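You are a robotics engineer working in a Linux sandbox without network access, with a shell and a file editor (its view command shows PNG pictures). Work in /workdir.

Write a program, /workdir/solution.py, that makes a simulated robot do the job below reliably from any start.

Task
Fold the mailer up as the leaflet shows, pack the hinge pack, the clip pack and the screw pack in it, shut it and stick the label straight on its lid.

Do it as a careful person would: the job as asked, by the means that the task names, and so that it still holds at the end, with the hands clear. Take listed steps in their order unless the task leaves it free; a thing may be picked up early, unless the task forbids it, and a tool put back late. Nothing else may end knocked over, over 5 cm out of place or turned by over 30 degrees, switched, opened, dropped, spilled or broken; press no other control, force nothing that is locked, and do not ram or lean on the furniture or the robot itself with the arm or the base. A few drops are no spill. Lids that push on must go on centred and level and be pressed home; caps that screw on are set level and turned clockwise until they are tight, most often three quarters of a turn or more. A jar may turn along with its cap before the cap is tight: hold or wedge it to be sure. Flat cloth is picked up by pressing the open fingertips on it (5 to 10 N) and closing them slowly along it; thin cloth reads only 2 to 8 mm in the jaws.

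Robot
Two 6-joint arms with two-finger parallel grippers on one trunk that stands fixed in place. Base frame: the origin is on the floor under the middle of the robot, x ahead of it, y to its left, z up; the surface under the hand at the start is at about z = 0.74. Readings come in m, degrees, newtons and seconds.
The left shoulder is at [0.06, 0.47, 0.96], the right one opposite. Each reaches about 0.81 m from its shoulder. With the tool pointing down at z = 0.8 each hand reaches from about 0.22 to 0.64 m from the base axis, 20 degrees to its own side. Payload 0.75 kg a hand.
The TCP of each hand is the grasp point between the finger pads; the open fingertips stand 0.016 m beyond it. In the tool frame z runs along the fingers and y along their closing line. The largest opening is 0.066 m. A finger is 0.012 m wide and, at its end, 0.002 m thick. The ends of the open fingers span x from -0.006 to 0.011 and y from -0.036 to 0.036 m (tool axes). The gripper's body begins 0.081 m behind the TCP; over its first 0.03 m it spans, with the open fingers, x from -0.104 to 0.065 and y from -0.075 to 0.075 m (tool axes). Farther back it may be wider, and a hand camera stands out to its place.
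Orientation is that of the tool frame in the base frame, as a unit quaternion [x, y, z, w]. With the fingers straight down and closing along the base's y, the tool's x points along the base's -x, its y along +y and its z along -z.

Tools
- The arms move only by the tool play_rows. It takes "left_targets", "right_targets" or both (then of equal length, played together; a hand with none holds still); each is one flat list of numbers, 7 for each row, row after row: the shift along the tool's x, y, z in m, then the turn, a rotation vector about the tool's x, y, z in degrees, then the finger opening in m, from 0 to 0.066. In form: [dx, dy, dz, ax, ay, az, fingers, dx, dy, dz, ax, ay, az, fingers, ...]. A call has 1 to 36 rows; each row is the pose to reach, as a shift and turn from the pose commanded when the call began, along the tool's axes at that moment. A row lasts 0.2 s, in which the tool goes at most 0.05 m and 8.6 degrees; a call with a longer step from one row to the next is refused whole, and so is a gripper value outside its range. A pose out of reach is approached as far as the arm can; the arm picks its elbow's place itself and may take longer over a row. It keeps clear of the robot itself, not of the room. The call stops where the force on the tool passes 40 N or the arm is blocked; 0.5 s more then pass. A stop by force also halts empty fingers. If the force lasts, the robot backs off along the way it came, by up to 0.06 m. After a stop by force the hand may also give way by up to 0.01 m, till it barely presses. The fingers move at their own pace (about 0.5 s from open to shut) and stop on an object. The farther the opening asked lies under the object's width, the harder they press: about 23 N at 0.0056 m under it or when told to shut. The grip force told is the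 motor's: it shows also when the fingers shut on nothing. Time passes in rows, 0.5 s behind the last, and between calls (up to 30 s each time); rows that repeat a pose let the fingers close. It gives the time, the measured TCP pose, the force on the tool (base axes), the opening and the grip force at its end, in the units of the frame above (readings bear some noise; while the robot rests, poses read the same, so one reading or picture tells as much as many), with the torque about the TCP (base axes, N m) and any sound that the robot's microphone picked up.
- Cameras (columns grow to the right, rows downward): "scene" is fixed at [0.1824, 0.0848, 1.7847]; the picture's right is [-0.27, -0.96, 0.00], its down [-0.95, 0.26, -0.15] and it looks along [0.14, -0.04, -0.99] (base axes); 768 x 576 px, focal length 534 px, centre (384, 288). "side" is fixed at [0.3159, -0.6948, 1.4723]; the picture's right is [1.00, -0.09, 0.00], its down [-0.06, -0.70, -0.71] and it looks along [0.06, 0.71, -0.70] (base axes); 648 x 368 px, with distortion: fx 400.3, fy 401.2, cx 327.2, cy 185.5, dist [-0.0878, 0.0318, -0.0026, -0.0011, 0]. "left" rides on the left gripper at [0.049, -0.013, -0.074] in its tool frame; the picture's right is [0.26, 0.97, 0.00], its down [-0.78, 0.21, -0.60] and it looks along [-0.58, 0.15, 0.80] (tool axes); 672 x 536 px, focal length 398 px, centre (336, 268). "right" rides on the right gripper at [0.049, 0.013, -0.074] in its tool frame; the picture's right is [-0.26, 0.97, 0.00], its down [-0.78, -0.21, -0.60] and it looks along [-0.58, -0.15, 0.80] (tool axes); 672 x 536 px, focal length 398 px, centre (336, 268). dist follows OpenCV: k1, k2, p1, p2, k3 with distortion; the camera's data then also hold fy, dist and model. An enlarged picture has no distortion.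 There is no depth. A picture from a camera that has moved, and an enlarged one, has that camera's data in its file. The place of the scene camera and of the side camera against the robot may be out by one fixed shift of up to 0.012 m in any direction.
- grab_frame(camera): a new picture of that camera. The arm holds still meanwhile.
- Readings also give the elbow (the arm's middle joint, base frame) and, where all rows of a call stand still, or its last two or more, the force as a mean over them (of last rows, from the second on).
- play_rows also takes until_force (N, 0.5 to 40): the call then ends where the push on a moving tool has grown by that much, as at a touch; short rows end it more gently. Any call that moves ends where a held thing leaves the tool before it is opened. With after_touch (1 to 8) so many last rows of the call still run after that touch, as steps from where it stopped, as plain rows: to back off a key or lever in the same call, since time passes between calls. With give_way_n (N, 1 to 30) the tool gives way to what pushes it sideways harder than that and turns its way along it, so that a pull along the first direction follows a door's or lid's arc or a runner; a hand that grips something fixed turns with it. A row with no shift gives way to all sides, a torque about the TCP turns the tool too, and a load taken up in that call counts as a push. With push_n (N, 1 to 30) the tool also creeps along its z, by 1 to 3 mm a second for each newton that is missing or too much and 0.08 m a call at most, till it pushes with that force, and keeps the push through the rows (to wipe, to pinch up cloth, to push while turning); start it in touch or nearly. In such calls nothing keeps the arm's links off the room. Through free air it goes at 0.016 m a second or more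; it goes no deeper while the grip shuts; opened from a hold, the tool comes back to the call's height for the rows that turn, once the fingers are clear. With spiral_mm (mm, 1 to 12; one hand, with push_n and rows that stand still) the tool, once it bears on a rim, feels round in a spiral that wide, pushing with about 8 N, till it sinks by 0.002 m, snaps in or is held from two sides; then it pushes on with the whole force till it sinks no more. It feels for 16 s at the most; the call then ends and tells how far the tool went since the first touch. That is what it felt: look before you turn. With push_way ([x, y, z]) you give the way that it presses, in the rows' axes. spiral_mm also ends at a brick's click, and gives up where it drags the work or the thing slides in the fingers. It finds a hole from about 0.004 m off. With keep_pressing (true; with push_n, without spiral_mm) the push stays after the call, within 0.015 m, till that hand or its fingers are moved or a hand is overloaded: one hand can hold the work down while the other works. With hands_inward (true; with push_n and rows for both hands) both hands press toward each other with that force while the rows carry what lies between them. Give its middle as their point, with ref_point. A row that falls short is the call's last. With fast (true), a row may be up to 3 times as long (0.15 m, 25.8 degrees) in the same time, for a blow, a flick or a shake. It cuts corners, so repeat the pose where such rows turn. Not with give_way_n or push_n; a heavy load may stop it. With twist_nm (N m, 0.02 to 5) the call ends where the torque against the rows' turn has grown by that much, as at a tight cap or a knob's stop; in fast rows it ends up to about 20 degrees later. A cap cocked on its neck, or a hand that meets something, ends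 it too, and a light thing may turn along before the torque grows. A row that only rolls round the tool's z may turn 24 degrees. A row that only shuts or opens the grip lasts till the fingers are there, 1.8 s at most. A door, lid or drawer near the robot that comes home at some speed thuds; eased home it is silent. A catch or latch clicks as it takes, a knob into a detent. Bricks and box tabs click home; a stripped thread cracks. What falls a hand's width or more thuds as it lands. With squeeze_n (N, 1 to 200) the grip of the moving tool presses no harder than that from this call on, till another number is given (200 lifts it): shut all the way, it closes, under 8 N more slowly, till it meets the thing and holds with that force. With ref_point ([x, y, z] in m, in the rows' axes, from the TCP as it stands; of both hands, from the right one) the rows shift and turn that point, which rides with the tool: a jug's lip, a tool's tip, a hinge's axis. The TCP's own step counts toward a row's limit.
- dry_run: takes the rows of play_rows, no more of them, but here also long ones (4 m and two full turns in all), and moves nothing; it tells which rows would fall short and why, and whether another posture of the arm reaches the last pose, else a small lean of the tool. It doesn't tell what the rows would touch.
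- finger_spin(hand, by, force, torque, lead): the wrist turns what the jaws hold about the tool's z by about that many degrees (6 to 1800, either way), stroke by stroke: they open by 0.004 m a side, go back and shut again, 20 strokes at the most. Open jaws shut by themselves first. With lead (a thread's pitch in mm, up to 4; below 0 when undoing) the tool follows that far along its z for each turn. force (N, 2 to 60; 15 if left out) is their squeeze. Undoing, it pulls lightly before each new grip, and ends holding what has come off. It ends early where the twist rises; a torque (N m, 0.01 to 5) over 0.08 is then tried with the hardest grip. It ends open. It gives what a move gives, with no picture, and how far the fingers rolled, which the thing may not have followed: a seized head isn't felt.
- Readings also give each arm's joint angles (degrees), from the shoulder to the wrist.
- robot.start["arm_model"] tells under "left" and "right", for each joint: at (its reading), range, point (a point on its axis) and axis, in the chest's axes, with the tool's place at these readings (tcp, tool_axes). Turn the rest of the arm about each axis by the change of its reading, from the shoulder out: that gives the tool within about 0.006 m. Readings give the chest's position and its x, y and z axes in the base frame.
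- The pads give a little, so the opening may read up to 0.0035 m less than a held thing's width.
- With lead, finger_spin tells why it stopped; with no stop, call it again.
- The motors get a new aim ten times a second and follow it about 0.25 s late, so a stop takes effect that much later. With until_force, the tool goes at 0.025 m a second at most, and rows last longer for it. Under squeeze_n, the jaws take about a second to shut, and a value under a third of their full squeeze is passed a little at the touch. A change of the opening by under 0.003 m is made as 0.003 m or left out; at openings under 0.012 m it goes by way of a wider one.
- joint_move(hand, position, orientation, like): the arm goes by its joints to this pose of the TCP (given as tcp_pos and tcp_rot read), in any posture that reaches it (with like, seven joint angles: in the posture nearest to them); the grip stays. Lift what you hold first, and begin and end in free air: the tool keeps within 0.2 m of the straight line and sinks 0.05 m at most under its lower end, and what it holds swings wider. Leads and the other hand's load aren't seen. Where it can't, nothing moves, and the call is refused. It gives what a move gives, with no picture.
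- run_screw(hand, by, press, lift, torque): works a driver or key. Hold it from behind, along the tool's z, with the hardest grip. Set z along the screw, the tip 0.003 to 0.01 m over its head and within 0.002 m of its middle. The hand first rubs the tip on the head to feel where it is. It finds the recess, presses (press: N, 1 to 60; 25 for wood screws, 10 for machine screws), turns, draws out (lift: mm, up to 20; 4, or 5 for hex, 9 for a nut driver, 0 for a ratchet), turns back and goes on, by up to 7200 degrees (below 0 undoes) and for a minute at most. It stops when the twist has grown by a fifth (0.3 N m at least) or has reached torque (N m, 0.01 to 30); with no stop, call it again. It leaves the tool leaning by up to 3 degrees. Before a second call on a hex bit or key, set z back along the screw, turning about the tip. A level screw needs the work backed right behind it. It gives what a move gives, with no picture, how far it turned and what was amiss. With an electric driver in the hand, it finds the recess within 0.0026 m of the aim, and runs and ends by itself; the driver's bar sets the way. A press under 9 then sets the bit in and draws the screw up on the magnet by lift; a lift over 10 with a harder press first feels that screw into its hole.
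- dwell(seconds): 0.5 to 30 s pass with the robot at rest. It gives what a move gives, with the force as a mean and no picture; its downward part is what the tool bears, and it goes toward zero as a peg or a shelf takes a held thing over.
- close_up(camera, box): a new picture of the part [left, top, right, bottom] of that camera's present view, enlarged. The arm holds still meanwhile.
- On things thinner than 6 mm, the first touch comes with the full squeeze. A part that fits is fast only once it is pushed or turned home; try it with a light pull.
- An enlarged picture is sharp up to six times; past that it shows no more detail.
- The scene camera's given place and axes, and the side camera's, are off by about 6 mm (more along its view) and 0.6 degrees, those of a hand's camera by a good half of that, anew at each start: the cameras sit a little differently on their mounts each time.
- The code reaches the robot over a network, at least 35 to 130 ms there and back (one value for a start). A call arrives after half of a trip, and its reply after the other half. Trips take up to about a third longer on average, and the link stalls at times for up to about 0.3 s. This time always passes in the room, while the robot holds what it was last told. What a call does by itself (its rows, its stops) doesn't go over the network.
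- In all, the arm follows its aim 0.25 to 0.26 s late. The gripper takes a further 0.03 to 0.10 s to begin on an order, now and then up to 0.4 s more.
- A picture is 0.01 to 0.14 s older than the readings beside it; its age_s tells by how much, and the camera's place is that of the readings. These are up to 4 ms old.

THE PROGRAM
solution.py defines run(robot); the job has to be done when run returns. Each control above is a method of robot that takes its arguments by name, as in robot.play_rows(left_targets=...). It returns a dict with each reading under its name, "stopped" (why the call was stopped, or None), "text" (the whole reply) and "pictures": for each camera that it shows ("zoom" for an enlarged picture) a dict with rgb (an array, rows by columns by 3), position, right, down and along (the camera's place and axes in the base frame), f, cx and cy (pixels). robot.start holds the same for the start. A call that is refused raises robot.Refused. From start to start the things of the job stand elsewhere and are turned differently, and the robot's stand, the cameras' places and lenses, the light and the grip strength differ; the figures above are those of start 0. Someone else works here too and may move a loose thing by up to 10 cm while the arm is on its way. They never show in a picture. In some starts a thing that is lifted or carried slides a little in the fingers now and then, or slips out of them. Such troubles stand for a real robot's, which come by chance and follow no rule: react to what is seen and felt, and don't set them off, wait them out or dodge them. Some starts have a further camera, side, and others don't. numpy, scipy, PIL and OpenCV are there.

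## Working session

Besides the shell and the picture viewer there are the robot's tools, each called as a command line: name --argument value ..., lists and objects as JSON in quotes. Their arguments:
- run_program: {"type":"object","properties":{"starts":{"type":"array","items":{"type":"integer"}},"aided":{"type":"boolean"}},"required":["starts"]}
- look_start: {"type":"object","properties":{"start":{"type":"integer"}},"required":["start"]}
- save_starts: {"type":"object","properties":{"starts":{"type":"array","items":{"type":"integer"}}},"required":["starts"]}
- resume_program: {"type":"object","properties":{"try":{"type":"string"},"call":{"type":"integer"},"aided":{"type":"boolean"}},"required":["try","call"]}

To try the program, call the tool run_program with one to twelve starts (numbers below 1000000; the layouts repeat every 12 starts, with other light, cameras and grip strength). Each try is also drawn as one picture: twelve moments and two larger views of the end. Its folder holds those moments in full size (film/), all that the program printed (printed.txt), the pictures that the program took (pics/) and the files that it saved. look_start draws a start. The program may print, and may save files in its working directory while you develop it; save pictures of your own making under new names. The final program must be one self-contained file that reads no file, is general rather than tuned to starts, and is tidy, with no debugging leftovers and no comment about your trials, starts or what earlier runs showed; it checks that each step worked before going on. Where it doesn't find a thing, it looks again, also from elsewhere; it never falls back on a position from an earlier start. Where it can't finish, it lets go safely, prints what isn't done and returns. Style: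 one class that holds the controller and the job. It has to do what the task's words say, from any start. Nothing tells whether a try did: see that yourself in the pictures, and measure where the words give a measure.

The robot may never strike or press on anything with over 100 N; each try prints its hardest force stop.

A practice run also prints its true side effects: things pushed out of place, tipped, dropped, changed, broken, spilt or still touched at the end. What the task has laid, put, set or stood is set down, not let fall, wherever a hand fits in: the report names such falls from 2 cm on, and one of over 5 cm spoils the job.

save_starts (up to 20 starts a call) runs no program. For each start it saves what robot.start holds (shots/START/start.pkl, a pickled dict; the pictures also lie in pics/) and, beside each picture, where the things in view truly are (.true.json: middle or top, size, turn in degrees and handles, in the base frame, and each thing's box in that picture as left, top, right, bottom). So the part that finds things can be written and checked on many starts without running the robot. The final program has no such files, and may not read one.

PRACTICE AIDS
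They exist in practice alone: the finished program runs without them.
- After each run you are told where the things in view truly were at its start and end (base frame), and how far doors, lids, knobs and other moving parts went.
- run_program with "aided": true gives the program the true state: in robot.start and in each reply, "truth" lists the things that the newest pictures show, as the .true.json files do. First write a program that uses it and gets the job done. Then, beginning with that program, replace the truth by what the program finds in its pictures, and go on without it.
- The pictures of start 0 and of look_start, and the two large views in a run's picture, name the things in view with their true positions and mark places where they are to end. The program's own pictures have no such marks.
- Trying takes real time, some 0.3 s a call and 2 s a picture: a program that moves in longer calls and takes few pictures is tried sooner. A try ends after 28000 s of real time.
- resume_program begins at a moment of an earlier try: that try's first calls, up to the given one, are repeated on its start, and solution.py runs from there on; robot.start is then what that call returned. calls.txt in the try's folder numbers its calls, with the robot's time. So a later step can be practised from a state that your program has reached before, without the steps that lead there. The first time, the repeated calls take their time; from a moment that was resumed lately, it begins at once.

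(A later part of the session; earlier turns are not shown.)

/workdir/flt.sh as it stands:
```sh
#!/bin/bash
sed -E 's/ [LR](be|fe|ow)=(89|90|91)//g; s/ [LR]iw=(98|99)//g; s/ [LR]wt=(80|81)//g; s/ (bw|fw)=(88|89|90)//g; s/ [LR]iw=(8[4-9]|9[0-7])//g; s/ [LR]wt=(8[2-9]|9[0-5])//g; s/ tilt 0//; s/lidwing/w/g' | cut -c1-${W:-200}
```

```bash
cd /workdir; cat src/d_place.py src/e_fold.py
```

```text
    # ------------------------------------------------------------------ placing the blank
    def press(self, force, inward=0, height=30, **poses):
        """Comes down on (place, tool axes[, opening]) and keeps pressing there."""
        self.fly(**{h: (p[0] + height * UP, p[1], p[2] if len(p) > 2 else 0) for h, p in poses.items()})
        self.play({h: self.path(h, [(p[0] + [0, 0, 8],)], 13) for h, p in poses.items()})
        self.settle(*poses)
        self.play({h: self.path(h, [(p[0],), (None, None, None, inward - force * UP)]) for h, p in poses.items()})
        for _ in range(3):
            sunk = {h: self.lag(h)[2] for h in poses if self.lag(h)[2] < -2.5}
            if not sunk:
                return
            if any(self.pose(h)[0][2] < poses[h][0][2] - 12 for h in sunk):
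                break
            self.play({h: self.path(h, [(self.aim(h)[0] + [0, 0, depth],)]) for h, depth in sunk.items()})
        raise Trouble("a hand finds nothing to press on")

    def release(self, *hands, up=30):
        """Takes the push off, parts the fingers, which may have caught the card, and lifts the hands."""
        self.play({h: self.path(h, [(None, None, None, 0 * UP), (None, None, max(10, self.grip[h])), (None,),
                                    (self.aim(h)[0] + up * UP,)], 15) for h in hands})

    def fingertip_for(self, h, track):
        """The steepest tool axes with which a hand can follow these places over the table, or None."""
        if self.world(track)[:, 0].min() < 270:
            return None
        tools = (pointing(55 * SIDE[h] - self.yaw, pitch, 30 * SIDE[h]) for pitch in (85, 72, 60))
        return next((tool for tool in tools if all(self.easy(h, place, tool) for place in track)), None)

    def plan_drag(self):
        """Tracks and tool axes for two fingertips that drag the flat blank a stretch towards its home."""
        middle, rest = A([0, 62, 0.0]), wrap(-90 - self.yaw)
        spots = A([(x, y, 3) for x in range(-200, 201, 20) for y in range(-90, 241, 20)
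                   if cv2.pointPolygonTest(OUTLINE.astype(np.float32), (x, y), True) > 16])
        for most, farthest in ((65, 150), (45, 150), (30, 100), (15, 80), (0, 50)):
            angle = np.clip(rest, -most, most)
            goal = [*HOME, 0] + turn("z", -90) @ middle - [55 * min(1, abs(rest - angle) / 20), 0, -self.table]
            shift = self.local(goal) - middle
            shift *= min(1, farthest / (norm(shift) + 1e-6))
            tracks = np.stack([middle + u * shift + (spots - middle) @ turn("z", u * angle).T for u in np.linspace(0, 1, 5)], 1)
            options = [[(track, tool) for track in tracks for tool in [self.fingertip_for(h, track)] if tool is not None]
                       for h in HANDS]
            pairs = sorted(product(*options), key=lambda pair: (
                abs(norm(pair[0][0][0] - pair[1][0][0]) - 240) + 0.5 * norm(pair[0][0][0] + pair[1][0][0] - 2 * middle)
                + 400 * (pair[0][1][2, 2] + pair[1][1][2, 2])))
            for (left, left_tool), (right, right_tool) in pairs:
                if (self.world(left) - self.world(right))[:, 1].min() > 110 and all(
                        clearance(a + HAND @ left_tool.T, b, right_tool) > 32 for a, b in zip(left, right)):
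                    return {"left": (left, left_tool), "right": (right, right_tool)}
        raise Trouble("the blank is out of reach")

    def drag(self, tracks, force=12):
        """Presses fingertips on the card and slides it along their tracks."""
        self.press(force, **{h: (track[0], tool) for h, (track, tool) in tracks.items()})
        count = int(max(norm(np.diff(track, axis=0)).max() for track, _ in tracks.values()) / 10) + 1
        plans = {}
        for h, (track, _) in tracks.items():
            track = track - track[0] + self.aim(h)[0]
            places = np.vstack([np.linspace(a, b, count + 1)[1:] for a, b in zip(track, track[1:])])
            ways = np.repeat(np.diff(track, axis=0), count, 0)
            pushes = 0.3 * force * ways / (norm(ways)[:, None] + 2) - [0, 0, force]
            plans[h] = self.path(h, [(place, None, None, push) for place, push in zip(places, pushes)])
        self.play(plans)
        for _ in range(3):
            lags = {h: self.lag(h) * [1, 1, 0] for h in tracks if norm(self.lag(h)[:2]) > 3}
            more = {h: min(force / 7, 0.8 * norm(lag) / self.give(h, unit(lag))) * unit(lag) for h, lag in lags.items()}
            if more:
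                self.play({h: self.path(h, [(None, None, None, self.push[h] - more[h]), (None,)]) for h in more})
        self.release(*tracks)

    def end_spot(self, h):
        """Where, and with what tool axes, shut fingers can press on their own end of the mailer.

        On a rolled wall the fingers stand side by side: one under the other would dig into its top."""
        if self.folds["inner", SIDE[h]] > 80:
            return posed(h, (86, -28, 61), 180, 28)
        place, tool = posed(h, (80 if self.folds["outer", SIDE[h]] < 30 else 50, -14, 3), 180, 78, -90)
        return place, turn("x", 6) @ tool

    def hold_end(self, h):
        """Holds the mailer down at the hand's own end: by its floor, astride the wall there, unless it is packed."""
        if self.folds["inner", SIDE[h]] <= 80:
            self.press(18, **{h: self.end_spot(h)})
        elif any(map(self.in_mailer, self.packs)):
            self.press(16, inward=[-1.3 * SIDE[h], 0, 0], **{h: (*self.end_spot(h), 30)})
        else:
            place, tool = posed(h, (103, -14, 3), 180, 90, -90)
            self.press(20, height=75, **{h: (place, turn("x", 6) @ tool, 60)})

    def bring(self, goal):
        """Slides the mailer till it lies square at that place; it takes two hands to turn it or once it is packed."""
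        for _ in range(4):
            shift, angle = self.local([*goal, self.table]), wrap(-90 - self.yaw)
            if norm(shift) < 14 and abs(angle) < 5:
                return
            if abs(angle) > 4 or any(map(self.in_mailer, self.packs)):
                spots, angle = {h: self.end_spot(h) for h in HANDS}, np.clip(angle, -25, 25)
            else:
                h = "left" if self.origin[1] + goal[1] > 30 else "right"
                spots, angle = {h: posed(h, (15, -12, 3), 150, 84, -120)}, 0
            self.drag({h: (A([u * shift + turn("z", u * angle) @ place for u in (0, 0.5, 1)]),
                           turn("z", angle) @ tool) for h, (place, tool) in spots.items()})
            carried = {name: self.local(self.packs[name][0]) for name in self.packs if self.in_mailer(name)}
            self.origin, self.yaw = self.world(shift), self.yaw + angle
            self.packs.update({name: (self.world(foot), self.packs[name][1] + angle, self.packs[name][2]) for name, foot in carried.items()})
            self.look()

    def at_home(self):
        return norm(self.origin[:2] - HOME) < 9 and abs(wrap(self.yaw + 90)) < 3

    def get_ready(self):
        """Calibrates hands and cameras on the flat blank and brings it before the robot, lid away."""
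        self.park(*HANDS)
        self.find_blank()
        for _ in range(5):
            before, at_home = self.world(OUTLINE @ np.eye(2, 3)), self.at_home()
            views = self.survey()
            view = self.find_blank()
            if norm(self.world(OUTLINE @ np.eye(2, 3)) - before).max() > 3:
                continue
            good = self.calibrate(views)
            self.fix_scene(view)
            if good and at_home:
                return
            for _ in range(10):
                if self.at_home():
                    break
                self.drag(self.plan_drag())
                self.park(*HANDS)
                self.find_blank()
        raise Trouble("the blank could not be placed and measured")
    # ------------------------------------------------------------------ ways of folding
    def give(self, h, way):
        """How many mm the fingertips yield to each newton along that way."""
        axes, points, tip, _ = chain(h, self.goal[h])
        levers = np.cross(axes, tip - points) @ turn("z", self.yaw) @ way
        return (levers ** 2 / STIFFNESS).sum() / 1000

    def swing(self, h, stops, within=1.5, most=5):
        """Follows stops along a flap's arc, then pushes on along it till the fingertips are at the last one."""
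        self.go(h, *stops, step=10)
        way, push, more = unit(stops[-1][0] - stops[-2][0]), self.push[h], 0
        for _ in range(5):
            short = -self.lag(h) @ way
            if abs(short) < within or not -1.5 < more < most:
                break
            more = np.clip(more + 0.8 * short / self.give(h, way), -1.5, most)
            print('  more', round(short, 1), round(more, 1))
            self.go(h, (None, None, None, push + more * way), (None,))

    def stroke(self, h, panel, keys, angle, push=1):
        """The stop of a stroke at that angle of the panel's crease."""
        keys = A(keys, float)
        x, y, z, azimuth, pitch, roll, opening, force = (np.interp(angle, keys[:, 0], column) for column in keys.T[1:])
        point, tool = posed(h, (x, y, z), azimuth, pitch, roll)
        axes, shift, _ = panels({**self.folds, panel: angle})[panel]
        across = tool[:, 1] * np.sign(tool[2, 1])
        return axes @ point + shift + opening / 2 * across, tool, opening, push * force * axes[:, 2]

    def fold(self, h, panel, keys, start, end, step=5):
        """Takes a panel from its rest to that angle, holds it while the crease sets and lets it spring back."""
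        self.swing(h, [self.stroke(h, panel, keys, a, np.clip((a - start) / 30, 0, 1))
                       for a in np.linspace(start, end, 2 + int((end - start) / step))])
        self.call("dwell", seconds=9)
        self.show('held', h); self.ang()
        rest = SET * end
        self.go(h, *[self.stroke(h, panel, keys, a, max(0, a - rest) / (end - rest))
                     for a in np.arange(end, rest - 15, -8)], step=15)
        self.folds[panel] = rest
        if panel in ("front", "back") and end > 140:        # the flat ears were bent back on the side walls
            self.folds.update({(panel + " ear", side): -20.0 for side in (-1, 1)})

    def push_over(self, h, panel, keys, end, lead, step=5):
        """Folds a panel with shut fingers that come up behind it from `lead` away."""
        start = self.folds[panel] - 4
        place, tool, _, push = self.stroke(h, panel, keys, start)
        place = place - lead * unit(push)
        self.fly(**{h: (place - 70 * tool[:, 2], tool, 0)})
        self.go(h, (place,), step=20)
        self.settle(h, within=2.5)
        self.fold(h, panel, keys, start, end, step)
        self.back_off(h, 70)

    def crank(self, h, edge, tool, radius, angle, force, lift, aside=0):
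        """Lifts a flat flap by its edge: the lower pad is pushed against it and takes it along on its arc."""
        across = tool[:, 1] * np.sign(tool[2, 1])
        edge, inward = edge + 33 * across, unit(across * [1, 1, 0])
        self.fly(**{h: (edge - 9 * inward + 30 * UP, tool, 66)})
        self.go(h, (edge - 9 * inward + 6 * UP,), step=13)
        self.settle(h, within=1.2)
        self.go(h, (edge - 8 * inward,), (None, None, None, -4 * UP), step=3)
        foot = edge + self.lag(h)[2] * UP
        self.go(h, *[(foot - 8 * (1 - u) * inward, None, None, 3 * u * inward - 1.5 * UP) for u in (0.25, 0.5, 0.75, 1)])
        self.go(h, (None, None, None, 3 * inward - 5 * UP), (None,))
        self.go(h, (None, None, None, force * (inward + aside) - 4 * UP), (None, None, None, force * (inward + aside)))
        met, top, stops = self.lag(h) @ inward, np.radians(angle), []
        if met > 9:
            raise Trouble("the finger missed a flap's edge")
        for a in np.r_[1.5 / radius, np.linspace(3 / radius, top, int(radius * top / 2.5))]:
            radial, along = np.cos(a) * inward - np.sin(a) * UP, np.cos(a) * UP + np.sin(a) * inward
            stops.append((foot + (max(met, 0) + radius) * inward - radius * radial, None, None,
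                          force * min(1, 1.75 - 1.5 * a) * (radial + aside) + lift * min(4 * a, 1) * along))
        self.go(h, *stops)
        print('crank', force, (foot - edge)[2].round(1), round(met, 1), self.lag(h))
        self.go(h, (None, None, None, 0 * UP), (self.aim(h)[0] * UP + (edge - 9 * inward) * [1, 1, 0],), step=15)

    def back_off(self, h, length=60):
        """Draws a hand back along its fingers."""
        place, tool = self.aim(h)
        self.go(h, (None, None, None, 0 * UP), (place - length * tool[:, 2],))

    # ------------------------------------------------------------------ the walls
    def lift_back(self, attempt):
        """Gets a finger under the left wing and turns lid and back wall up like a page."""
        if attempt == 2 or not self.folds["wing", -1]:
            self.press(22, right=(A([70, 180, 3.0]), pointing(170, 60)))
            self.crank("left", *posed("left", (132.7, 180, 0), 180, 82, 90), 45, 34, 4.5, 1.3)
            self.folds["wing", -1] = 14
            self.release("right")
        self.press(22, right=(A([25, -22, 6.0]), pointing(90, 55), 66))
        self.ang('cranked', 'left')
        place, tool = self.stroke("left", "back", PAGE, 0)[:2]
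        self.fly(left=(place + [-36, 0, 12], tool, 66))
        self.go("left", (place + [-30, 0, -2],), step=15)
        self.settle("left", within=1.5)
        self.go("left", (place + [-29, 0, -9],), (None, None, None, -3 * UP), step=4)
        self.go("left", (place + [-3, 0, self.lag("left")[2] - 9], None, None, [1, 0, -0.3]), step=4)
        self.ang('under', 'left')
        self.fold("left", "back", PAGE, 0, 88)
        self.back_off("left")
        self.release("right")

    def crease_back(self, attempt):
        """Pushes the raised lid over from behind, so that the back wall is left standing."""
        self.press(22, right=(A([202, -10, 6.0]), pointing(180, 84, 180), 66))
        if self.folds["back"] < 66:
            self.push_over("left", "back", BACK, 128, 7)
        self.push_over("left", "back", BACK_LOW, 151 + 2 * min(attempt, 2), 8)
        self.release("right")

    def raise_front(self, attempt):
        """Lifts the front wall by its edge if it lies flat, and pushes it over so that it is left standing."""
        self.press(22, right=(A([71, 22, 3.0]), pointing(174, 45, 93)))
        if self.folds["front"] < 15:
            self.crank("left", *posed("left", (-57, -109, 0), 90, 79, 90), 55, 45, 6.5, 2.4, A([0.1, 0, 0]))
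            self.folds["front"] = 22
            self.ang('cranked')
        start = max(24, self.folds["front"] - 7)
        place, tool = self.stroke("left", "front", FRONT, start)[:2]
        self.fly(left=(place + [0, -13, 45], tool, 66))
        self.go("left", (place + [0, -13, 0],), step=15)
        self.settle("left")
        self.go("left", (place,), step=5)
        self.fold("left", "front", FRONT, start, 152 + 4 * (start > 66))
        self.go("left", (self.aim("left")[0] + [0, -5, 50],))
        self.release("right", up=15)

    def ears_in(self, h):
        return all(self.folds[name, SIDE[h]] > 72 for name in EARS) and min(self.folds["front"], self.folds["back"]) > 84

    def fold_ears(self, h, attempt):
        """Pushes the ears of one end in, low down where their walls give least, and sets the walls upright again."""
        for name in EARS:
            ear = name, SIDE[h]
            if self.folds[ear] <= 72:
                self.push_over(h, ear, EARS[name], 149 + 4 * attempt, 10 if self.folds[ear] > 10 else 24, 8)
        for wall in NUDGE:
            if not self.locked or self.folds[wall] <= 84:
                self.nudge(h, wall)

    def nudge(self, h, wall):
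        """Pushes a wall upright again; folding an ear leans it outward."""
        stops = [self.stroke(h, wall, NUDGE[wall], angle, 0.5) for angle in range(62, 101, 4)]
        place, tool = stops[0][:2]
        self.fly(**{h: (place - 60 * tool[:, 2], tool, 0)})
        self.go(h, *stops, (None,), (None,), step=15)
        self.show('nudged', h); self.ang()
        self.go(h, *[(*stop[:3], 0 * UP) for stop in stops[-3::-2]], step=15)
        self.back_off(h)

    def side_stops(self, h, keys, finger):
        """The stops of a stroke across a side's creases; finger is 1 for the lower one and -1 for the upper."""
        stops = []
        for x, z, pitch, opening, push_x, push_z in keys:
            place, tool = posed(h, (x, -17, z), 180, pitch, -90)
            tool = turn("x", 5) @ tool
            stops.append((place + finger * opening / 2 * tool[:, 1] * np.sign(-SIDE[h] * tool[0, 1]), tool, opening,
                          A([SIDE[h] * push_x, 0, push_z])))
        return stops

    def raise_side(self, h, attempt):
        """Lifts a side by its edge and pushes it over the ears, so that its creases are set."""
        stops = self.side_stops(h, RAISE, 1)
        if self.folds["top", SIDE[h]] < 15:
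            self.crank(h, *posed(h, (212.7, -8, 0), 180, 82, -90), 59, 45, 4 + min(attempt, 2) / 2, 1.1)
        else:
            self.fly(**{h: (stops[0][0] + 60 * UP, *stops[0][1:3])})
        self.ang('cranked')
        self.go(h, *stops[:2], step=15)
        self.settle(h, within=1.5)
        self.go(h, *stops[2:], step=8)
        self.call("dwell", seconds=5)
        self.ang('raised')
        self.go(h, *[(*stop[:3], 0 * UP) for stop in stops[:-4:-1]], (stops[-4][0] + 52 * UP,), step=15)
        self.folds.update(side_folds(SIDE[h], (50, 42, 18)))

    def roll_side(self, h):
        """Turns the inner wall over and down, and pinches it to the outer wall till its tabs are over the slots."""
        tip = spot(self.folds, ("inner", SIDE[h]), 212.7 * SIDE[h], 0)
        stops = self.side_stops(h, (ROLL_LOW if tip[2] < 78 and abs(tip[0]) < 100 else ROLL_HIGH) + ROLL, -1)
        print('tip', tip)
        self.fly(**{h: stops[0][:3]})
        self.go(h, *stops[1:-4], step=7)
        self.ang('rolled')
        self.go(h, *stops[-4:], step=4)
        self.ang('down')
        for stop in self.side_stops(h, PINCH, -1):
            self.go(h, stop, (None,), squeeze_n=20)
        self.ang('pinched')
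        self.go(h, (None, None, 0), (None,), squeeze_n=5)
        self.go(h, (None, None, 0, -16 * UP), *[(None,)] * 5)
        self.ang('pushed')
        self.go(h, (None, None, None, 0 * UP), (None,), (None, None, 30), (None,), (self.aim(h)[0] + 70 * UP,))
        self.folds.update({(name, SIDE[h]): 90.0 for name in ("front ear", "back ear", "outer", "top", "inner")})

    def lock_side(self, h, force):
        """Presses on a rolled wall so that its tabs click into the floor."""
        place, tool = posed(h, (93, -14, 60), 180, 80, -90)
        self.fly(**{h: (place + 22 * UP, turn("x", 5) @ tool, 0)})
        self.go(h, (place + 10 * UP,))
        self.settle(h, within=1.2)
        self.go(h, (place,), (place - 2 * UP, None, None, -force * UP), *[(None,)] * 4, step=4)
        self.ang('locked')
        self.release(h, up=60)

    def close_side(self, h, attempt):
        """Rolls a raised side over the ears and locks it; if its two tabs weren't heard, it is pressed once more."""
        standing = self.folds["outer", SIDE[h]] > 80
        self.locked.discard(SIDE[h])
        if not standing:
            self.clicks = 0
            if not self.locked:
                self.nudge(h, "back")
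            self.roll_side(h)
        self.lock_side(h, 20 if standing else 15)
        print('clicks', self.clicks)
        if standing or self.clicks >= 2:
            self.locked.add(SIDE[h])
```

```bash
cd /workdir; cat src/g_shut.py src/i_job.py src/dev.py; cat dev/full.py; cat b.sh r.sh sm.sh seg.sh pic.sh
```

```text
    # ------------------------------------------------------------------ the lid
    def crease_wing(self, h, angle):
        """Pushes a wing over while the other hand, astride the front wall, presses on the floor."""
        holder, stops = OTHER[h], []
        for y, z, pitch in ((-62, 85, 72), (-61, 28, 75), (-65, 13, 86), (-66, 3, 90)):
            place, tool = posed(holder, (0, y, z), 90, pitch, 82)
            stops.append((place, turn("y", 7 * SIDE[holder]) @ tool, 56))
        self.fly(**{holder: stops[0]})
        self.settle(holder, within=3)
        self.go(holder, *stops[1:3], step=15)
        self.settle(holder, within=1.5)
        self.go(holder, stops[3], (None, None, None, -22 * UP), step=6)
        self.ang('held')
        self.push_over(h, ("wing", SIDE[h]), WING, angle, 14, 7)
        self.go(holder, (None, None, None, 0 * UP), *stops[2::-1], step=15)

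    def crease_tuck(self, h, angle):
        """Clamps the tuck flap by its corner and turns it about its crease."""
        def stop(angle, opening, back=0):
            axes, shift, _ = panels({**self.folds, "tuck": angle})["tuck"]
            place, tool = posed(h, (52, 238, 1.5), 208, 0, -90)
            return axes @ (place - back * tool[:, 2]) + shift, axes @ tool, opening

        start, rest = self.folds["tuck"], SET * angle
        self.fly(**{h: stop(start, 36, 60)})
        self.go(h, stop(start, 36), step=20)
        self.settle(h, within=1.5)
        self.go(h, stop(start, 0), (None,), squeeze_n=12)
        self.ang('clamped')
        self.go(h, *[(*stop(a, 0), [0, 0.8, 0]) for a in np.linspace(start, angle, 20)[1:]])
        self.call("dwell", seconds=4)
        self.ang('tuck')
        self.go(h, *[(*stop(a, 0), 0 * UP) for a in np.linspace(angle, rest, 8)[1:]])
        self.go(h, stop(rest, 26), (None,), stop(rest, 26, 60))
        self.folds["tuck"] = rest

    def shut_stops(self, h, keys):
        stops = []
        for lid, y, pitch, opening, push_y, push_z in keys:
            tool = turn("y", 14 * SIDE[h]) @ pointing(90, pitch, -90 * SIDE[h])
            far = spot({"back": 91, "lid": lid - 1}, "lid", -8 * SIDE[h], y, 0)
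            stops.append((far - opening / 2 * tool[:, 1] * np.sign(tool[1, 1]), tool, opening, A([0, push_y, push_z])))
        return stops

    def pinch_stop(self, h, lid, tuck):
        """The stop at which the fingertips hold lid and tuck flap at these angles."""
        folds = {"back": 91, "lid": lid - 1, "tuck": tuck}
        _, y, z = spot(folds, "lid", 0, 176, 0) - spot(folds, "tuck", 0, 254, 0)
        pitch = 92 - np.degrees(np.arctan2(z, y))
        return self.shut_stops(h, [(lid, 176, pitch, min(66, np.hypot(y, z)), -0.2, -0.3 - (lid - 46) / 12)])[0]

    def tuck_in(self, h, most):
        """Tips the lid forward and pinches the tuck flap in, to that angle, as it nears the front wall.

        Till then the other hand holds the mailer by the outer half of its side wall's top, clear of the wing."""
        holder, tipped = OTHER[h], self.folds["lid"] > 35
        self.press(16, inward=[-1.3 * SIDE[holder], 0, 0], **{holder: (*posed(holder, (95, -30, 61), 180, 24), 28)})
        self.ang('held')
        stops = self.shut_stops(h, STRADDLE[1:2] if tipped else TIP_LID)
        self.fly(**{h: (stops[0][0] + 55 * UP, *stops[0][1:3])})
        self.go(h, stops[0], step=20)
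        for stop in stops[1:]:
            self.go(h, stop, step=8)
            if self.lag(h)[2] > 14:
                raise Trouble("the lid does not go down")
        if not tipped:
            self.call("dwell", seconds=8)
            self.ang('tipped')
        self.go(h, *self.shut_stops(h, STRADDLE[2:] if tipped else STRADDLE), step=12)
        self.ang('rest')
        for tuck in np.linspace(72, most, 8):
            place, tool, opening, push = self.pinch_stop(h, 47, tuck)
            self.go(h, (place, tool, None, push), (place, tool, opening), squeeze_n=20)
        self.ang('pinched')
        self.go(h, self.pinch_stop(h, 54, most), self.pinch_stop(h, 61, most), step=5)
        self.ang('61')
        self.release(holder, up=8)
        self.back_off(holder)
        self.ang('free')
        self.go(h, self.pinch_stop(h, 66, most - 3), self.pinch_stop(h, 70, most - 10), step=5)
        self.ang('70')

    def shut_lid(self, h, attempt):
        """Gets the tuck flap behind the front wall and presses the lid home."""
        stops = self.shut_stops(h, PRESS_LID)
        if self.folds["lid"] < 68:
            self.tuck_in(h, 128 + 4 * attempt)
        else:
            stops = stops[2:]
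            self.fly(**{h: (stops[0][0] + 50 * UP, *stops[0][1:3])})
        self.go(h, *stops, step=5)
        self.call("dwell", seconds=8)
        self.ang('shut')
        self.release(h, up=50)
        self.folds.update(LID_STATES[-1])

    def look_aside(self, panel, y, z, pitch):
        """Measures a crease from the left side, as a view from above does not show how high its panel stands."""
        self.fly(left=(*posed("left", (190, y, z), 180, pitch), 66))
        self.call("dwell", seconds=0.5)
        frame = self.origin, self.yaw
        self.fit(self.hand_view("left"), [panel])
        self.origin, self.yaw = frame
        return self.folds[panel]

    def lid_is_shut(self):
        self.folds.update(LID_STATES[-1])
        self.look_aside("lid", -25, 135, 55)
        self.look()
        return self.folds["lid"] > 85

    # ------------------------------------------------------------------ the job
    def achieve(self, what, where, step, done, *doubtful, holder=None, tries=4):
        """Does a step, with the mailer at that place and held down, till a look at it shows that it has worked."""
        self.todo = what
        for attempt in self.attempts(what, tries):
            try:
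                self.bring(where)
                if holder:
                    self.hold_end(holder)
                    self.ang('held', holder)
                step(attempt)
                if holder:
                    self.release(holder, up=max(40, 85 - self.aim(holder)[0][2]))
            except Trouble as trouble:
                print(f"Trouble with {what}: {trouble}")
                self.let_go()
            self.look(*doubtful)
            if done():
                return
        raise Trouble(f"{tries} tries did not do it")

    def fold_end(self, h, where):
        """Folds the ears of one end in and rolls its side wall over them."""
        side = SIDE[h]
        self.achieve(f"the {h} ears", where, lambda attempt: self.fold_ears(h, attempt), lambda: self.ears_in(h),
                     *[(name, side) for name in EARS], "front", "back", holder=OTHER[h])
        self.achieve(f"the {h} side wall", where, lambda attempt: self.raise_side(h, attempt),
                     lambda: self.folds["outer", side] > 42, ("outer", side), holder=OTHER[h])
        self.achieve(f"the {h} inner wall", where, lambda attempt: self.close_side(h, attempt),
                     lambda: side in self.locked and self.folds["outer", side] > 80, ("outer", side), holder=OTHER[h])
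        self.folds.update(side_folds(side, SIDE_STATES[-1]), front=90.0, back=89.0)

    def fold_tray(self):
        self.achieve("raising the lid", HOME, self.lift_back, lambda: self.folds["back"] > 25, "back")
        self.achieve("the front wall", LEFT_WORK, self.raise_front, lambda: self.folds["front"] > 84, "front")
        self.achieve("the back wall", LEFT_WORK, self.crease_back, lambda: self.folds["back"] > 83, "back")
        self.fold_end("left", LEFT_WORK)
        self.fold_end("right", RIGHT_WORK)

    def pack(self, name):
        def done():
            self.locate(name)
            return self.stowed(name)

        self.locate(name)
        self.achieve(f"the {name}", RIGHT_WORK, lambda _: self.stow("left", name), done, tries=6)

    def shut(self):
        self.achieve("the tuck flap", RIGHT_WORK, lambda attempt: self.crease_tuck("left", 116 + 5 * attempt),
                     lambda: self.look_aside("tuck", 45, 170, 50) > 50, holder="right")
        for h in HANDS:
            self.achieve(f"the {h} wing", RIGHT_WORK, lambda attempt: self.crease_wing(h, 170 + 2 * attempt),
                         lambda: self.folds["wing", SIDE[h]] > 78, ("wing", SIDE[h]))
        self.achieve("shutting the lid", RIGHT_WORK, lambda attempt: self.shut_lid("left", attempt),
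                     self.lid_is_shut, "lid")

    def work(self):
        self.todo = "finding the blank"
        self.get_ready()
        self.view_room()
        self.make_room()
        self.fold_tray()
        for name in PACKS:
            self.pack(name)
        self.shut()
        self.achieve("the label", LABEL_WORK, lambda _: self.stick_label(), self.labelled)
        self.achieve("pressing the label down", LABEL_WORK, lambda _: self.dab_label("left"), self.lid_is_shut)
        self.park(*HANDS)

import pickle, os, time, traceback
np.set_printoptions(precision=2, suppress=True, linewidth=200)
def print(*a):
    with open('log.txt', 'a') as f: f.write(' '.join(map(str, a)) + '\n')
def _enc(o):
    if isinstance(o,View): return {'__view__':{k:v for k,v in vars(o).items() if k!='soft'}}
    if isinstance(o,dict): return {k:_enc(v) for k,v in o.items()}
    if isinstance(o,(list,tuple)): return type(o)(_enc(v) for v in o)
    return o
def _dec(o):
    if isinstance(o,dict):
        if '__view__' in o:
            v=View.__new__(View); v.hand=None; v.__dict__.update(o['__view__']); v.soft=cv2.GaussianBlur(v.rgb.astype(np.float32),(0,0),0.7); return v
        return {k:_dec(v) for k,v in o.items()}
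    if isinstance(o,(list,tuple)): return type(o)(_dec(v) for v in o)
    return o
def dump(o,p): pickle.dump(_enc(o),open(p,'wb'))
def undump(p): return _dec(pickle.load(open(p,'rb')))
AB={'left':'L','right':'R','front':'f','back':'b','outer':'o','inner':'i','wall':'w','top':'t','ear':'e'}
class Dev(Job):
    def __init__(s, robot, load=None):
        s.T={}; s.n=0; s.k=0; s.t0=time.time()
        if load:
            s.folds={}; s.room=ROOM; s.clicks=0; s.locked=set(); s.packs={}; s.bent={h:1 for h in HANDS}; s.__dict__.update(undump(load)); s.folds={**dict.fromkeys(list(PANELS)[1:],0.),**s.folds}; s.robot=robot; s.k=0; s.trace=0; s.t0=time.time()
        else:
            super().__init__(robot); s.cams=dict(robot.start['pictures'])
            for t in robot.start.get('truth') or []: s.T[t['name']]=dict(t,t=0)
    def call(s,name,**a):
        r=super().call(name,**a); s.n+=1
        for t in r.get('truth') or []: s.T[t['name']]=dict(t,t=s.now['t'])
        if r.get('stopped'): print('STOP',s.n,r['stopped'])
        for l in r.get('text','').split('\n'):
            if name not in ('grab_frame','close_up') and l.strip() and not l.startswith(('t:','left_','right_','left joints','right joints','chest','truth','stops so far','stopped in')): print('TEXT',s.n,s.now['t'],l[:200])
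        return r
    def play(s,plans,*a,**k):
        for h,p in plans.items():
            Q=A([r[0] for r in p])
            if abs(Q[:,4]).min()<18 and not k.get('fast'): print('near singular',s.n,h,Q[abs(Q[:,4]).argmin()].round())
        try: super().play(plans,*a,**k)
        finally:
            if not k.get('fast'):
                print(f"~ {s.n} t={s.now['t']:.1f} "+' | '.join(f"{h[0]} p={s.pose(h)[0].round(1)} e={s.lag(h).round(1)} F={s.push[h].round(1)} op={s.opening(h):.0f}" for h in HANDS if h in plans or norm(s.push[h])>0))
    def check(s,name):
        d={k:v for k,v in s.__dict__.items() if k!='robot'}; dump(d,f'ck_{name}.pkl'); print(f'== checkpoint {name} call {s.n} t={s.now["t"]}')
    def show(s,tag,*hs):
        for h in hs:
            p,R=s.pose(h); a,Ra=s.aim(h)
            print(f"{tag} t={s.now['t']} {h[0]} p={np.round(p,1)} err={np.round(p-a,1)} rot={np.round(rotvec(R@Ra.T),1)} op={s.opening(h):.1f}")
    def snap(s,name,cams=('scene',),at=(0,30,30),size=420):
        s.k+=1
        for c in cams:
            if c in HANDS: p=s.call('grab_frame',camera=c)['pictures'][c]
            else:
                C=View(s.cams[c]); P=s.world(at); u,v=C.pixel(P); hh,ww=C.rgb.shape[:2]
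                w=min(size*C.f/norm(P-C.place)/2,ww/2,hh/2*4/3); h=w*.75; u=np.clip(u,w,ww-w); v=np.clip(v,h,hh-h)
                p=s.call('close_up',camera=c,box=[int(u-w),int(v-h),int(u+w),int(v+h)])['pictures']['zoom']
            cv2.imwrite(f's{s.k:03d}_{name}_{c}.png'.replace(' ','_'),p['rgb'][:,:,::-1])
        s.state(name)
    def state(s,tag=''):
        o=[]
        for n,t in sorted(s.T.items()):
            if 'now' in t and t['t']>=s.now['t']-.01 and abs(t['now'])>.5: o.append(''.join(AB.get(w,w) for w in n.split()[1:])+f"={t['now']:.0f}")
        m=s.T.get('mailer')
        if m: print(f'  #{s.k}',tag,'box',np.round(s.local(A(m['centre'])*1000)),round(wrap(m['yaw']-s.yaw)),'tilt',m['tilt'],'' if m['t']>=s.now['t']-.01 else '(old)',' '.join(o))
def run(robot):
    try: main(robot)
    except Exception: print("\n".join(l[:160] for l in traceback.format_exc().split("\n") if "^^" not in l))
def lower(place,tool,g):
    y=tool[:,1]*np.sign(tool[2,1]); return A(place,float)+y*(g/2+2)
def _ang(s,tag='',*cams):
    if not s.T: return
    s.snap(str(tag),cams=[c for c in ('side','scene') if c in s.cams]+list(cams),size=440)
Dev.ang=_ang
def _angle(s,name):
    s.call('grab_frame',camera='scene'); t=s.T.get('mailer '+name)
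    return round(t['now'],1) if t and t['t']>=s.now['t']-.01 else None
Dev.angle=_angle
NAMES={'front':'front wall','back':'back wall','lid':'lid','tuck':'tuck flap'}
for m_,n_ in ((-1,'left'),(1,'right')):
    for k_,t_ in (('front ear','front ear'),('back ear','back ear'),('wing','lid wing'),('outer','outer wall'),('top','wall top'),('inner','inner wall')): NAMES[k_,m_]=n_+' '+t_
def _true(s): return {k:s.T['mailer '+n]['now'] for k,n in NAMES.items() if 'mailer '+n in s.T and s.T['mailer '+n]['t']>=s.now['t']-.01}
Dev.true=_true
def _keep(s,name,view,doubt=()):
    s.k+=1; cv2.imwrite(f's{s.k:03d}_{name}.png',view.rgb[:,:,::-1])
    dump(dict(hid=s.hidden(view),doubt=doubt,view=view,T=s.T,true=s.true(),origin=s.origin,yaw=s.yaw,folds=dict(s.folds),table=s.table),f'g{s.k:03d}_{name}.pkl')
Dev.keep=_keep
def load(robot,name='cal',run='024'):
    import glob
    F=[(abs(undump(f)['now']['t']-robot.start['t']),f) for f in glob.glob(f'/workdir/runs/{run}_start*/ck_{name}.pkl')]
    print('load',min(F)); return Dev(robot,load=min(F)[1])
def _fit(j,v,doubt=()):
    before=j.origin,j.yaw,dict(j.folds); j.lastview=None
    q=Job.fit(j,v,doubt); j.lastq=q
    if j.T:
        after=j.origin,j.yaw,j.folds; j.origin,j.yaw,j.folds=before
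        j.call("grab_frame",camera="scene"); j.keep('_'.join(map(nm,doubt))[:30] or 'look',v,doubt); j.origin,j.yaw,j.folds=after; j.state('look')
    else:
        j.k+=1; cv2.imwrite(f's{j.k:03d}_look.png',v.rgb[:,:,::-1])
        dump(dict(hid=j.hidden(v),doubt=doubt,view=v,T={},true={},origin=before[0],yaw=before[1],folds=before[2],table=j.table),f'g{j.k:03d}_look.pkl')
    T=j.true()
    print('     fit',round(q,3),j.origin[:2].round(1),round(j.yaw,1),' '.join(f"{nm(k)}={a:.0f}"+(f"({T[k]:.0f})" if k in T else '') for k,a in j.folds.items() if k in doubt or k in ('front','back') or (k[0] in ('top','inner') and ('outer',k[1]) in doubt)))
    return q
Dev.fit=_fit
def nm(k): return k if isinstance(k,str) else k[0].replace(' ear','E')+'LR'[k[1]>0]

class Enough(Exception): pass
def _attempts(j,what,tries):
    skip=getattr(j,'skip',None); first=0
    if getattr(j,'ending',0): raise Enough
    if skip: j.skip=None; first=int(skip[-1])
    if getattr(j,'until',None) and j.until in what: j.ending=1
    for a in range(first,tries):
        print('=====',what,a,j.n,j.now['t']); j.check(f'{what}{a}'.replace(' ','_')); yield a
Dev.attempts=_attempts
def _skipper(name):
    def f(j,*a,**k):
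        skip=getattr(j,'skip',None)
        if skip and not (name=='achieve' and a[0].replace(' ','_')==skip[:-1]): return
        return getattr(Job,name)(j,*a,**k)
    setattr(Dev,name,f)
for n_ in ('achieve','get_ready','view_room','make_room','locate'): _skipper(n_)
def resume(robot,until=None):
    import glob
    F=sorted((abs(float(l.split('t=')[1])-robot.start['t']),f,l.split()[2]) for f in glob.glob('/workdir/runs/*/log.txt') if f>'/workdir/runs/089' for l in open(f) if l.startswith('== checkpoint') and l.split()[2][-1].isdigit())
    T=robot.start['t']; G=[]
    for d,f,n in F:
        if d>40: break
        c=undump(os.path.dirname(f)+f'/ck_{n}.pkl'); L=open(os.path.dirname(f)+'/calls.txt').read().split('\n') if os.path.exists(os.path.dirname(f)+'/calls.txt') else []
        if any(l.startswith(f"{c['n']} {T:.1f} s") for l in L): G.append((d,os.path.dirname(f)+f'/ck_{n}.pkl',n))
    F=G
    print('resume',F[0]); j=Dev(robot,load=F[0][1]); j.skip=F[0][2]; j.until=until; j.ending=0
    return j
def finish(j):
    try: j.work(); print('ALL DONE')
    except Enough: print('ENOUGH')
    except Trouble as t:
        print('NOT DONE',j.todo,t); j.let_go()
    j.snap('end',size=400); j.check('end')
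def main(robot):
    finish(Dev(robot))
#!/bin/bash
cd /workdir; cat src/[a-y]_*.py src/dev.py $1 > solution.py; python3 -m py_compile solution.py; date +%T
#!/bin/bash
# r.sh 'until' : build a solution that resumes at the matching checkpoint and stops after that step
cd /workdir; echo "def main(robot):
    finish(resume(robot, ${1:+\"$1\"}))" > dev/r.py; ./b.sh dev/r.py
#!/bin/bash
# summary of all starts of a run number
cd /workdir; for d in $(ls -d runs/$1_start* | sort -V); do echo "--- $d"; grep -E '^=====|^Trouble|^NOT DONE|^ALL DONE|Error|^labelled|^clicks [^2]|^slide|STOP.*(force|block)' $d/log.txt | sed -E 's/^===== (the )?(.*) 0 [0-9]+ [0-9.]+$/\2;/; s/^===== (the )?(.*) ([1-9]) ([0-9]+) [0-9.]+$/**\2 \3@\4;/' | cut -c1-150 | tr '\n' ' ' | sed -E 's/raising the lid; front wall; back wall;/walls;/; s/(left|right) ears; (left|right) side wall; (left|right) inner wall;/\1 end;/g'; echo; done
#!/bin/bash
# [T=1] seg.sh run_start 'from pattern' nlines
cd /workdir; grep -v '^== check' runs/$1/log.txt | grep -v "^${T:+ZZ}~" | sed -n "/$2/,\$p" | head -${3:-40} | ./flt.sh | cut -c1-${W:-165}
#!/bin/bash
# pic.sh run_start cols width glob... -> tmp/a.png
cd /workdir/runs/$1; c=$2; w=$3; shift 3; python3 ../../dev/mont.py ../../tmp/a.png $c $w $(for g in "$@"; do ls $g 2>/dev/null; done)
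```

```bash
cd /workdir; T=1 W=190 ./seg.sh 096_start8 'side wall 0' 75
```

```text
===== the left side wall 0 313 503.6
~ 315 t=513.4 r p=[ 79.3 -14.9  10.7] e=[-0.7 -0.9 -0.3] F=[0. 0. 0.] op=0
~ 316 t=514.2 r p=[ 81.9 -13.8   9.5] e=[ 1.9  0.2 -1.5] F=[0. 0. 0.] op=0
~ 317 t=515.0 r p=[ 80.  -12.4  11.7] e=[-0.   1.6  0.7] F=[0. 0. 0.] op=0
~ 318 t=515.8 r p=[ 79.3 -14.   11.9] e=[-0.7  0.   0.9] F=[0. 0. 0.] op=0
~ 319 t=516.6 r p=[ 79.5 -15.2  10.1] e=[-0.5 -1.2 -0.9] F=[0. 0. 0.] op=0
~ 320 t=518.5 r p=[ 80.9 -15.1   1.5] e=[ 0.9 -1.1 -1.5] F=[  0.   0. -18.] op=0
  #1 held box [-5. -5.  2.] 1  bw=86 fw=92 Lfe=84 lid=1 Rbe=-11 Rfe=-30
~ 325 t=522.4 l p=[-188.9   -9.    11.4] e=[ 0.1 -1.   0.8] F=[0. 0. 0.] op=66 | r p=[ 80.9 -15.2   1.5] e=[ 0.9 -1.2 -1.5] F=[  0.   0. -18.] op=0
~ 326 t=523.2 l p=[-189.7  -10.     9.3] e=[-0.7 -2.  -1.3] F=[0. 0. 0.] op=66 | r p=[ 80.9 -15.2   1.5] e=[ 0.9 -1.2 -1.5] F=[  0.   0. -18.] op=0
~ 327 t=524.1 l p=[-190.5   -6.6   10.4] e=[-1.4  1.4 -0.2] F=[0. 0. 0.] op=66 | r p=[ 80.9 -15.2   1.5] e=[ 0.9 -1.2 -1.5] F=[  0.   0. -18.] op=0
~ 328 t=524.9 l p=[-187.7   -5.9   11.9] e=[1.3 2.1 1.3] F=[0. 0. 0.] op=66 | r p=[ 81.  -15.1   1.5] e=[ 1.  -1.1 -1.5] F=[  0.   0. -18.] op=0
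~ 329 t=525.7 l p=[-190.1   -9.9    9.6] e=[-1.1 -1.9 -0.9] F=[0. 0. 0.] op=66 | r p=[ 81.  -15.1   1.5] e=[ 1.  -1.1 -1.5] F=[  0.   0. -18.] op=0
~ 330 t=527.1 l p=[-190.2  -10.1    4.6] e=[-2.2 -2.1  0.1] F=[ 0.  0. -4.] op=66 | r p=[ 81.1 -15.    1.4] e=[ 1.1 -1.  -1.6] F=[  0.   0. -18.] op=0
~ 331 t=528.6 l p=[-187.2   -8.4    4.7] e=[-7.2 -0.4  0.1] F=[ 3.   0.  -1.5] op=66 | r p=[ 81.1 -15.    1.4] e=[ 1.1 -1.  -1.6] F=[ -2.4  -0.  -18. ] op=0
~ 332 t=529.6 l p=[-186.9   -8.3    4.7] e=[-6.9 -0.3  0.1] F=[ 3.  0. -5.] op=66 | r p=[ 81.1 -15.    1.4] e=[ 1.1 -1.  -1.6] F=[ -2.4  -0.  -18. ] op=0
~ 333 t=530.6 l p=[-186.8   -8.2    4.7] e=[-6.8 -0.2  0. ] F=[4. 0. 0.] op=66 | r p=[ 81.1 -15.1   1.4] e=[ 1.1 -1.1 -1.6] F=[ -3.2  -0.  -18. ] op=0
~ 334 t=535.1 l p=[-152.2  -15.4   46.2] e=[10.5 -7.4 -0.2] F=[ 2.4  0.  -0.8] op=66 | r p=[ 81.5 -15.3   1.5] e=[ 1.5 -1.3 -1.5] F=[ -1.9  -0.  -18. ] op=0
crank 4.0 0.1 -6.8 [10.53 -7.42 -0.21]
~ 335 t=536.3 l p=[-187.1   -7.6   47. ] e=[2.  0.4 0.6] F=[0. 0. 0.] op=66 | r p=[ 81.5 -15.3   1.5] e=[ 1.5 -1.3 -1.5] F=[ -0.   0. -18.] op=0
  #2 cranked box [-4. -6.  2.] 2  fw=92 Lfe=84 Low=1 Lwt=-1 Rbe=-11 Rfe=-30
~ 338 t=538.0 l p=[-184.9  -16.6    9.5] e=[ 0.6  0.9 -0.2] F=[0. 0. 0.] op=66 | r p=[ 81.5 -15.4   1.5] e=[ 1.5 -1.4 -1.5] F=[ -0.   0. -18.] op=0
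~ 339 t=544.5 l p=[-39.8 -19.6  55.9] e=[ 0.4 -2.1 -2.5] F=[ 0.3  0.  -1.7] op=36 | r p=[ 85.1 -15.    1.4] e=[ 5.1 -1.  -1.6] F=[ -0.2   0.  -18. ] op=0
  #3 raised box [-0. -3.  2.] 0  bw=86 fw=92 Lbe=85 Lfe=84 Rbe=-11 Rfe=-30
~ 343 t=552.4 l p=[-62.7 -19.4 130.1] e=[-0.1 -1.6 -1.5] F=[0. 0. 0.] op=40 | r p=[ 85.1 -14.9   1.4] e=[ 5.1 -0.9 -1.6] F=[ -0.   0. -18.] op=0
~ 344 t=555.9 r p=[ 81.8 -11.9  85.2] e=[1.8 2.1 0.2] F=[0. 0. 0.] op=10
  #4 look box [-5. -5.  2.] 1  Liw=31 Lw=12 Rbe=-11 Rfe=-30
     fit 0.893 [384.8 -23.3] -90.9 front=93 back=85 outerL=-2 topL=15(-0) innerL=16(31)
===== the left side wall 1 347 558.4
~ 349 t=564.4 r p=[ 80.9 -14.4  11.2] e=[ 0.9 -0.4  0.2] F=[0. 0. 0.] op=0
~ 350 t=565.3 r p=[ 80.  -14.6  10. ] e=[-0.  -0.6 -1. ] F=[0. 0. 0.] op=0
~ 351 t=566.1 r p=[ 79.8 -14.3  10.1] e=[-0.2 -0.3 -0.9] F=[0. 0. 0.] op=0
~ 352 t=566.9 r p=[ 80.5 -13.7  11.5] e=[0.5 0.3 0.5] F=[0. 0. 0.] op=0
~ 353 t=567.7 r p=[ 79.1 -14.3  11.8] e=[-0.9 -0.3  0.8] F=[0. 0. 0.] op=0
~ 354 t=569.6 r p=[ 80.6 -15.8   1.6] e=[ 0.6 -1.8 -1.4] F=[  0.   0. -18.] op=0
  #5 held box [-5. -5.  2.] 1  bw=85 fw=92 Lfe=84 lid=1 Rbe=-11 Rfe=-30
  #6 cranked box [-5. -5.  2.] 1  bw=85 fw=92 Liw=31 Lw=12 Rbe=-11 Rfe=-30
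~ 361 t=574.8 l p=[-184.7  -17.5   11.3] e=[ 0.8 -0.   1.6] F=[0. 0. 0.] op=66 | r p=[ 80.7 -15.8   1.6] e=[ 0.7 -1.8 -1.4] F=[  0.   0. -18.] op=0
~ 362 t=575.7 l p=[-185.3  -18.4    8.7] e=[ 0.2 -0.9 -1. ] F=[0. 0. 0.] op=66 | r p=[ 80.7 -15.8   1.6] e=[ 0.7 -1.8 -1.4] F=[  0.   0. -18.] op=0
~ 363 t=582.2 l p=[-40.1 -19.   56.5] e=[ 0.1 -1.5 -1.9] F=[ 0.3  0.  -1.7] op=35 | r p=[ 80.8 -15.8   1.6] e=[ 0.8 -1.8 -1.4] F=[ -0.2   0.  -18. ] op=0
  #7 raised box [-5. -5.  2.] 1  Liw=101 Lwt=12 Rbe=-11 Rfe=-30
~ 367 t=590.1 l p=[-62.1 -17.9 130.9] e=[ 0.5 -0.2 -0.7] F=[0. 0. 0.] op=40 | r p=[ 80.8 -15.9   1.5] e=[ 0.8 -1.9 -1.5] F=[  0.   0. -18.] op=0
~ 368 t=593.6 r p=[ 78.4 -14.8  85.3] e=[-1.6 -0.8  0.3] F=[0. 0. 0.] op=10
  #8 look box [-6. -5.  2.] 1  Liw=58 Lw=12 Lwt=1 Rbe=-11 Rfe=-30
     fit 0.921 [385.  -25.8] -90.8 front=90 back=85 outerL=46 topL=42(1) innerL=24(58)
===== the left inner wall 0 371 596.1
~ 373 t=602.1 r p=[ 80.9 -15.9   9.4] e=[ 0.9 -1.9 -1.6] F=[0. 0. 0.] op=0
~ 374 t=602.9 r p=[ 79.6 -13.6  11.2] e=[-0.4  0.4  0.2] F=[0. 0. 0.] op=0
~ 375 t=604.7 r p=[ 80.9 -13.2   1.4] e=[ 0.9  0.8 -1.6] F=[  0.   0. -18.] op=0
  #9 held box [-6. -5.  2.] 1  bw=85 Lfe=86 lid=1 Rbe=-11 Rfe=-30
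~ 380 t=611.1 l p=[-71.7  51.6  71.3] e=[-1.7  3.1  1.9] F=[ 0.  -0.8 -0.1] op=0 | r p=[ 80.7 -13.3   1.4] e=[ 0.7  0.7 -1.6] F=[  0.    0.7 -18. ] op=0
nudged t=611.1 l p=[-71.7  51.6  71.3] err=[-1.7  3.1  1.9] rot=[0.5 0.1 0.2] op=0.0
  #10  box [-6. -7.  2.] 2  Lbe=88 Liw=58 Lw=-1 Lwt=1 Rbe=-11 Rfe=-30
~ 383 t=613.0 l p=[-70.3  85.6  61.8] e=[-0.3 -0.1 -0. ] F=[0. 0. 0.] op=0 | r p=[ 80.7 -13.3   1.4] e=[ 0.7  0.7 -1.6] F=[  0.   0. -18.] op=0
~ 384 t=614.5 l p=[-121.3  111.8   89.8] e=[-3.6  1.8  0.7] F=[0. 0. 0.] op=0 | r p=[ 80.7 -13.3   1.3] e=[ 0.7  0.7 -1.7] F=[  0.   0. -18.] op=0
tip [-117.91    0.     96.96]
~ 386 t=624.2 l p=[-82.7 -19.2  48.7] e=[ 1.2 -2.4 -0.2] F=[ 2.5  0.  -4. ] op=30 | r p=[ 81.1 -13.3   1.3] e=[ 1.1  0.7 -1.7] F=[ -2.   0. -18.] op=0
  #11 rolled box [-5. -6.  2.] 2  Lbe=92 Lfe=93 Liw=107 Lwt=10 Rbe=-11 Rfe=-30
~ 389 t=627.8 l p=[-83.5 -18.2  14.7] e=[ 1.5 -1.2  3. ] F=[0. 0. 0.] op=28 | r p=[ 81.1 -13.3   1.4] e=[ 1.1  0.7 -1.6] F=[  0.   0. -18.] op=0
  #12 down box [-5. -6.  2.] 2  Liw=138 Lwt=15 Rbe=-11 Rfe=-30
~ 392 t=629.2 l p=[-86.1 -17.7  14.5] e=[ 2.4 -0.7  2.7] F=[0. 0. 0.] op=22 | r p=[ 81.1 -13.2   1.4] e=[ 1.1  0.8 -1.6] F=[  0.   0. -18.] op=0
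~ 393 t=630.2 l p=[-88.2 -17.8  14.4] e=[ 2.8 -0.8  2.6] F=[0. 0. 0.] op=18 | r p=[ 81.1 -13.2   1.4] e=[ 1.1  0.8 -1.6] F=[  0.   0. -18.] op=0
~ 394 t=631.3 l p=[-90.1 -18.   14.3] e=[ 2.9 -1.   2.4] F=[0. 0. 0.] op=14 | r p=[ 81.1 -13.2   1.4] e=[ 1.1  0.8 -1.6] F=[  0.   0. -18.] op=0
~ 395 t=632.3 l p=[-91.9 -17.8  14.1] e=[ 1.6 -0.8  2.2] F=[0. 0. 0.] op=11 | r p=[ 81.1 -13.2   1.4] e=[ 1.1  0.8 -1.6] F=[  0.   0. -18.] op=0
~ 396 t=633.3 l p=[-92.9 -17.8  14.2] e=[-0.9 -0.8  2.2] F=[0. 0. 0.] op=9 | r p=[ 81.3 -13.2   1.4] e=[ 1.3  0.8 -1.6] F=[  0.   0. -18.] op=0
  #13 pinched box [-5. -6.  2.] 2  Liw=122 Lwt=58 Rbe=-11 Rfe=-30
~ 399 t=634.6 l p=[-92.9 -17.8  14. ] e=[-0.9 -0.8  2. ] F=[0. 0. 0.] op=9 | r p=[ 81.3 -13.2   1.4] e=[ 1.3  0.8 -1.6] F=[  0.   0. -18.] op=0
~ 400 t=637.1 l p=[-93.2 -19.5   5.2] e=[-1.2 -2.5 -6.8] F=[  0.   0. -16.] op=9 | r p=[ 81.2 -13.2   1.4] e=[ 1.2  0.8 -1.6] F=[  0.   0. -18.] op=0
  #14 pushed box [-5. -6.  2.] 2  Liw=119 Lwt=60 Rbe=-11 Rfe=-30
~ 403 t=640.2 l p=[-91.5 -18.3  81.8] e=[ 0.5 -1.3 -0.1] F=[0. 0. 0.] op=30 | r p=[ 81.3 -13.3   1.4] e=[ 1.3  0.7 -1.6] F=[  0.   0. -18.] op=0
~ 405 t=643.0 l p=[-93.1 -13.9  70.9] e=[-0.1  0.1  0.9] F=[0. 0. 0.] op=0 | r p=[ 81.3 -13.3   1.4] e=[ 1.3  0.7 -1.6] F=[  0.   0. -18.] op=0
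~ 406 t=645.8 l p=[-94.6 -14.4  57.6] e=[-1.6 -0.4 -0.4] F=[  0.   0. -15.] op=0 | r p=[ 81.3 -13.2   1.4] e=[ 1.3  0.8 -1.6] F=[  0.   0. -18.] op=0
  #15 locked box [-5. -6.  2.] 2  Lbe=85 Lfe=85 Lw=6 Low=49 Lwt=35 Rbe=-11 Rfe=-30
~ 409 t=648.9 l p=[-94.4 -14.  118. ] e=[-1.4 -0.  -0. ] F=[0. 0. 0.] op=10 | r p=[ 81.3 -13.3   1.4] e=[ 1.3  0.7 -1.6] F=[  0.   0. -18.] op=0
clicks 0
```

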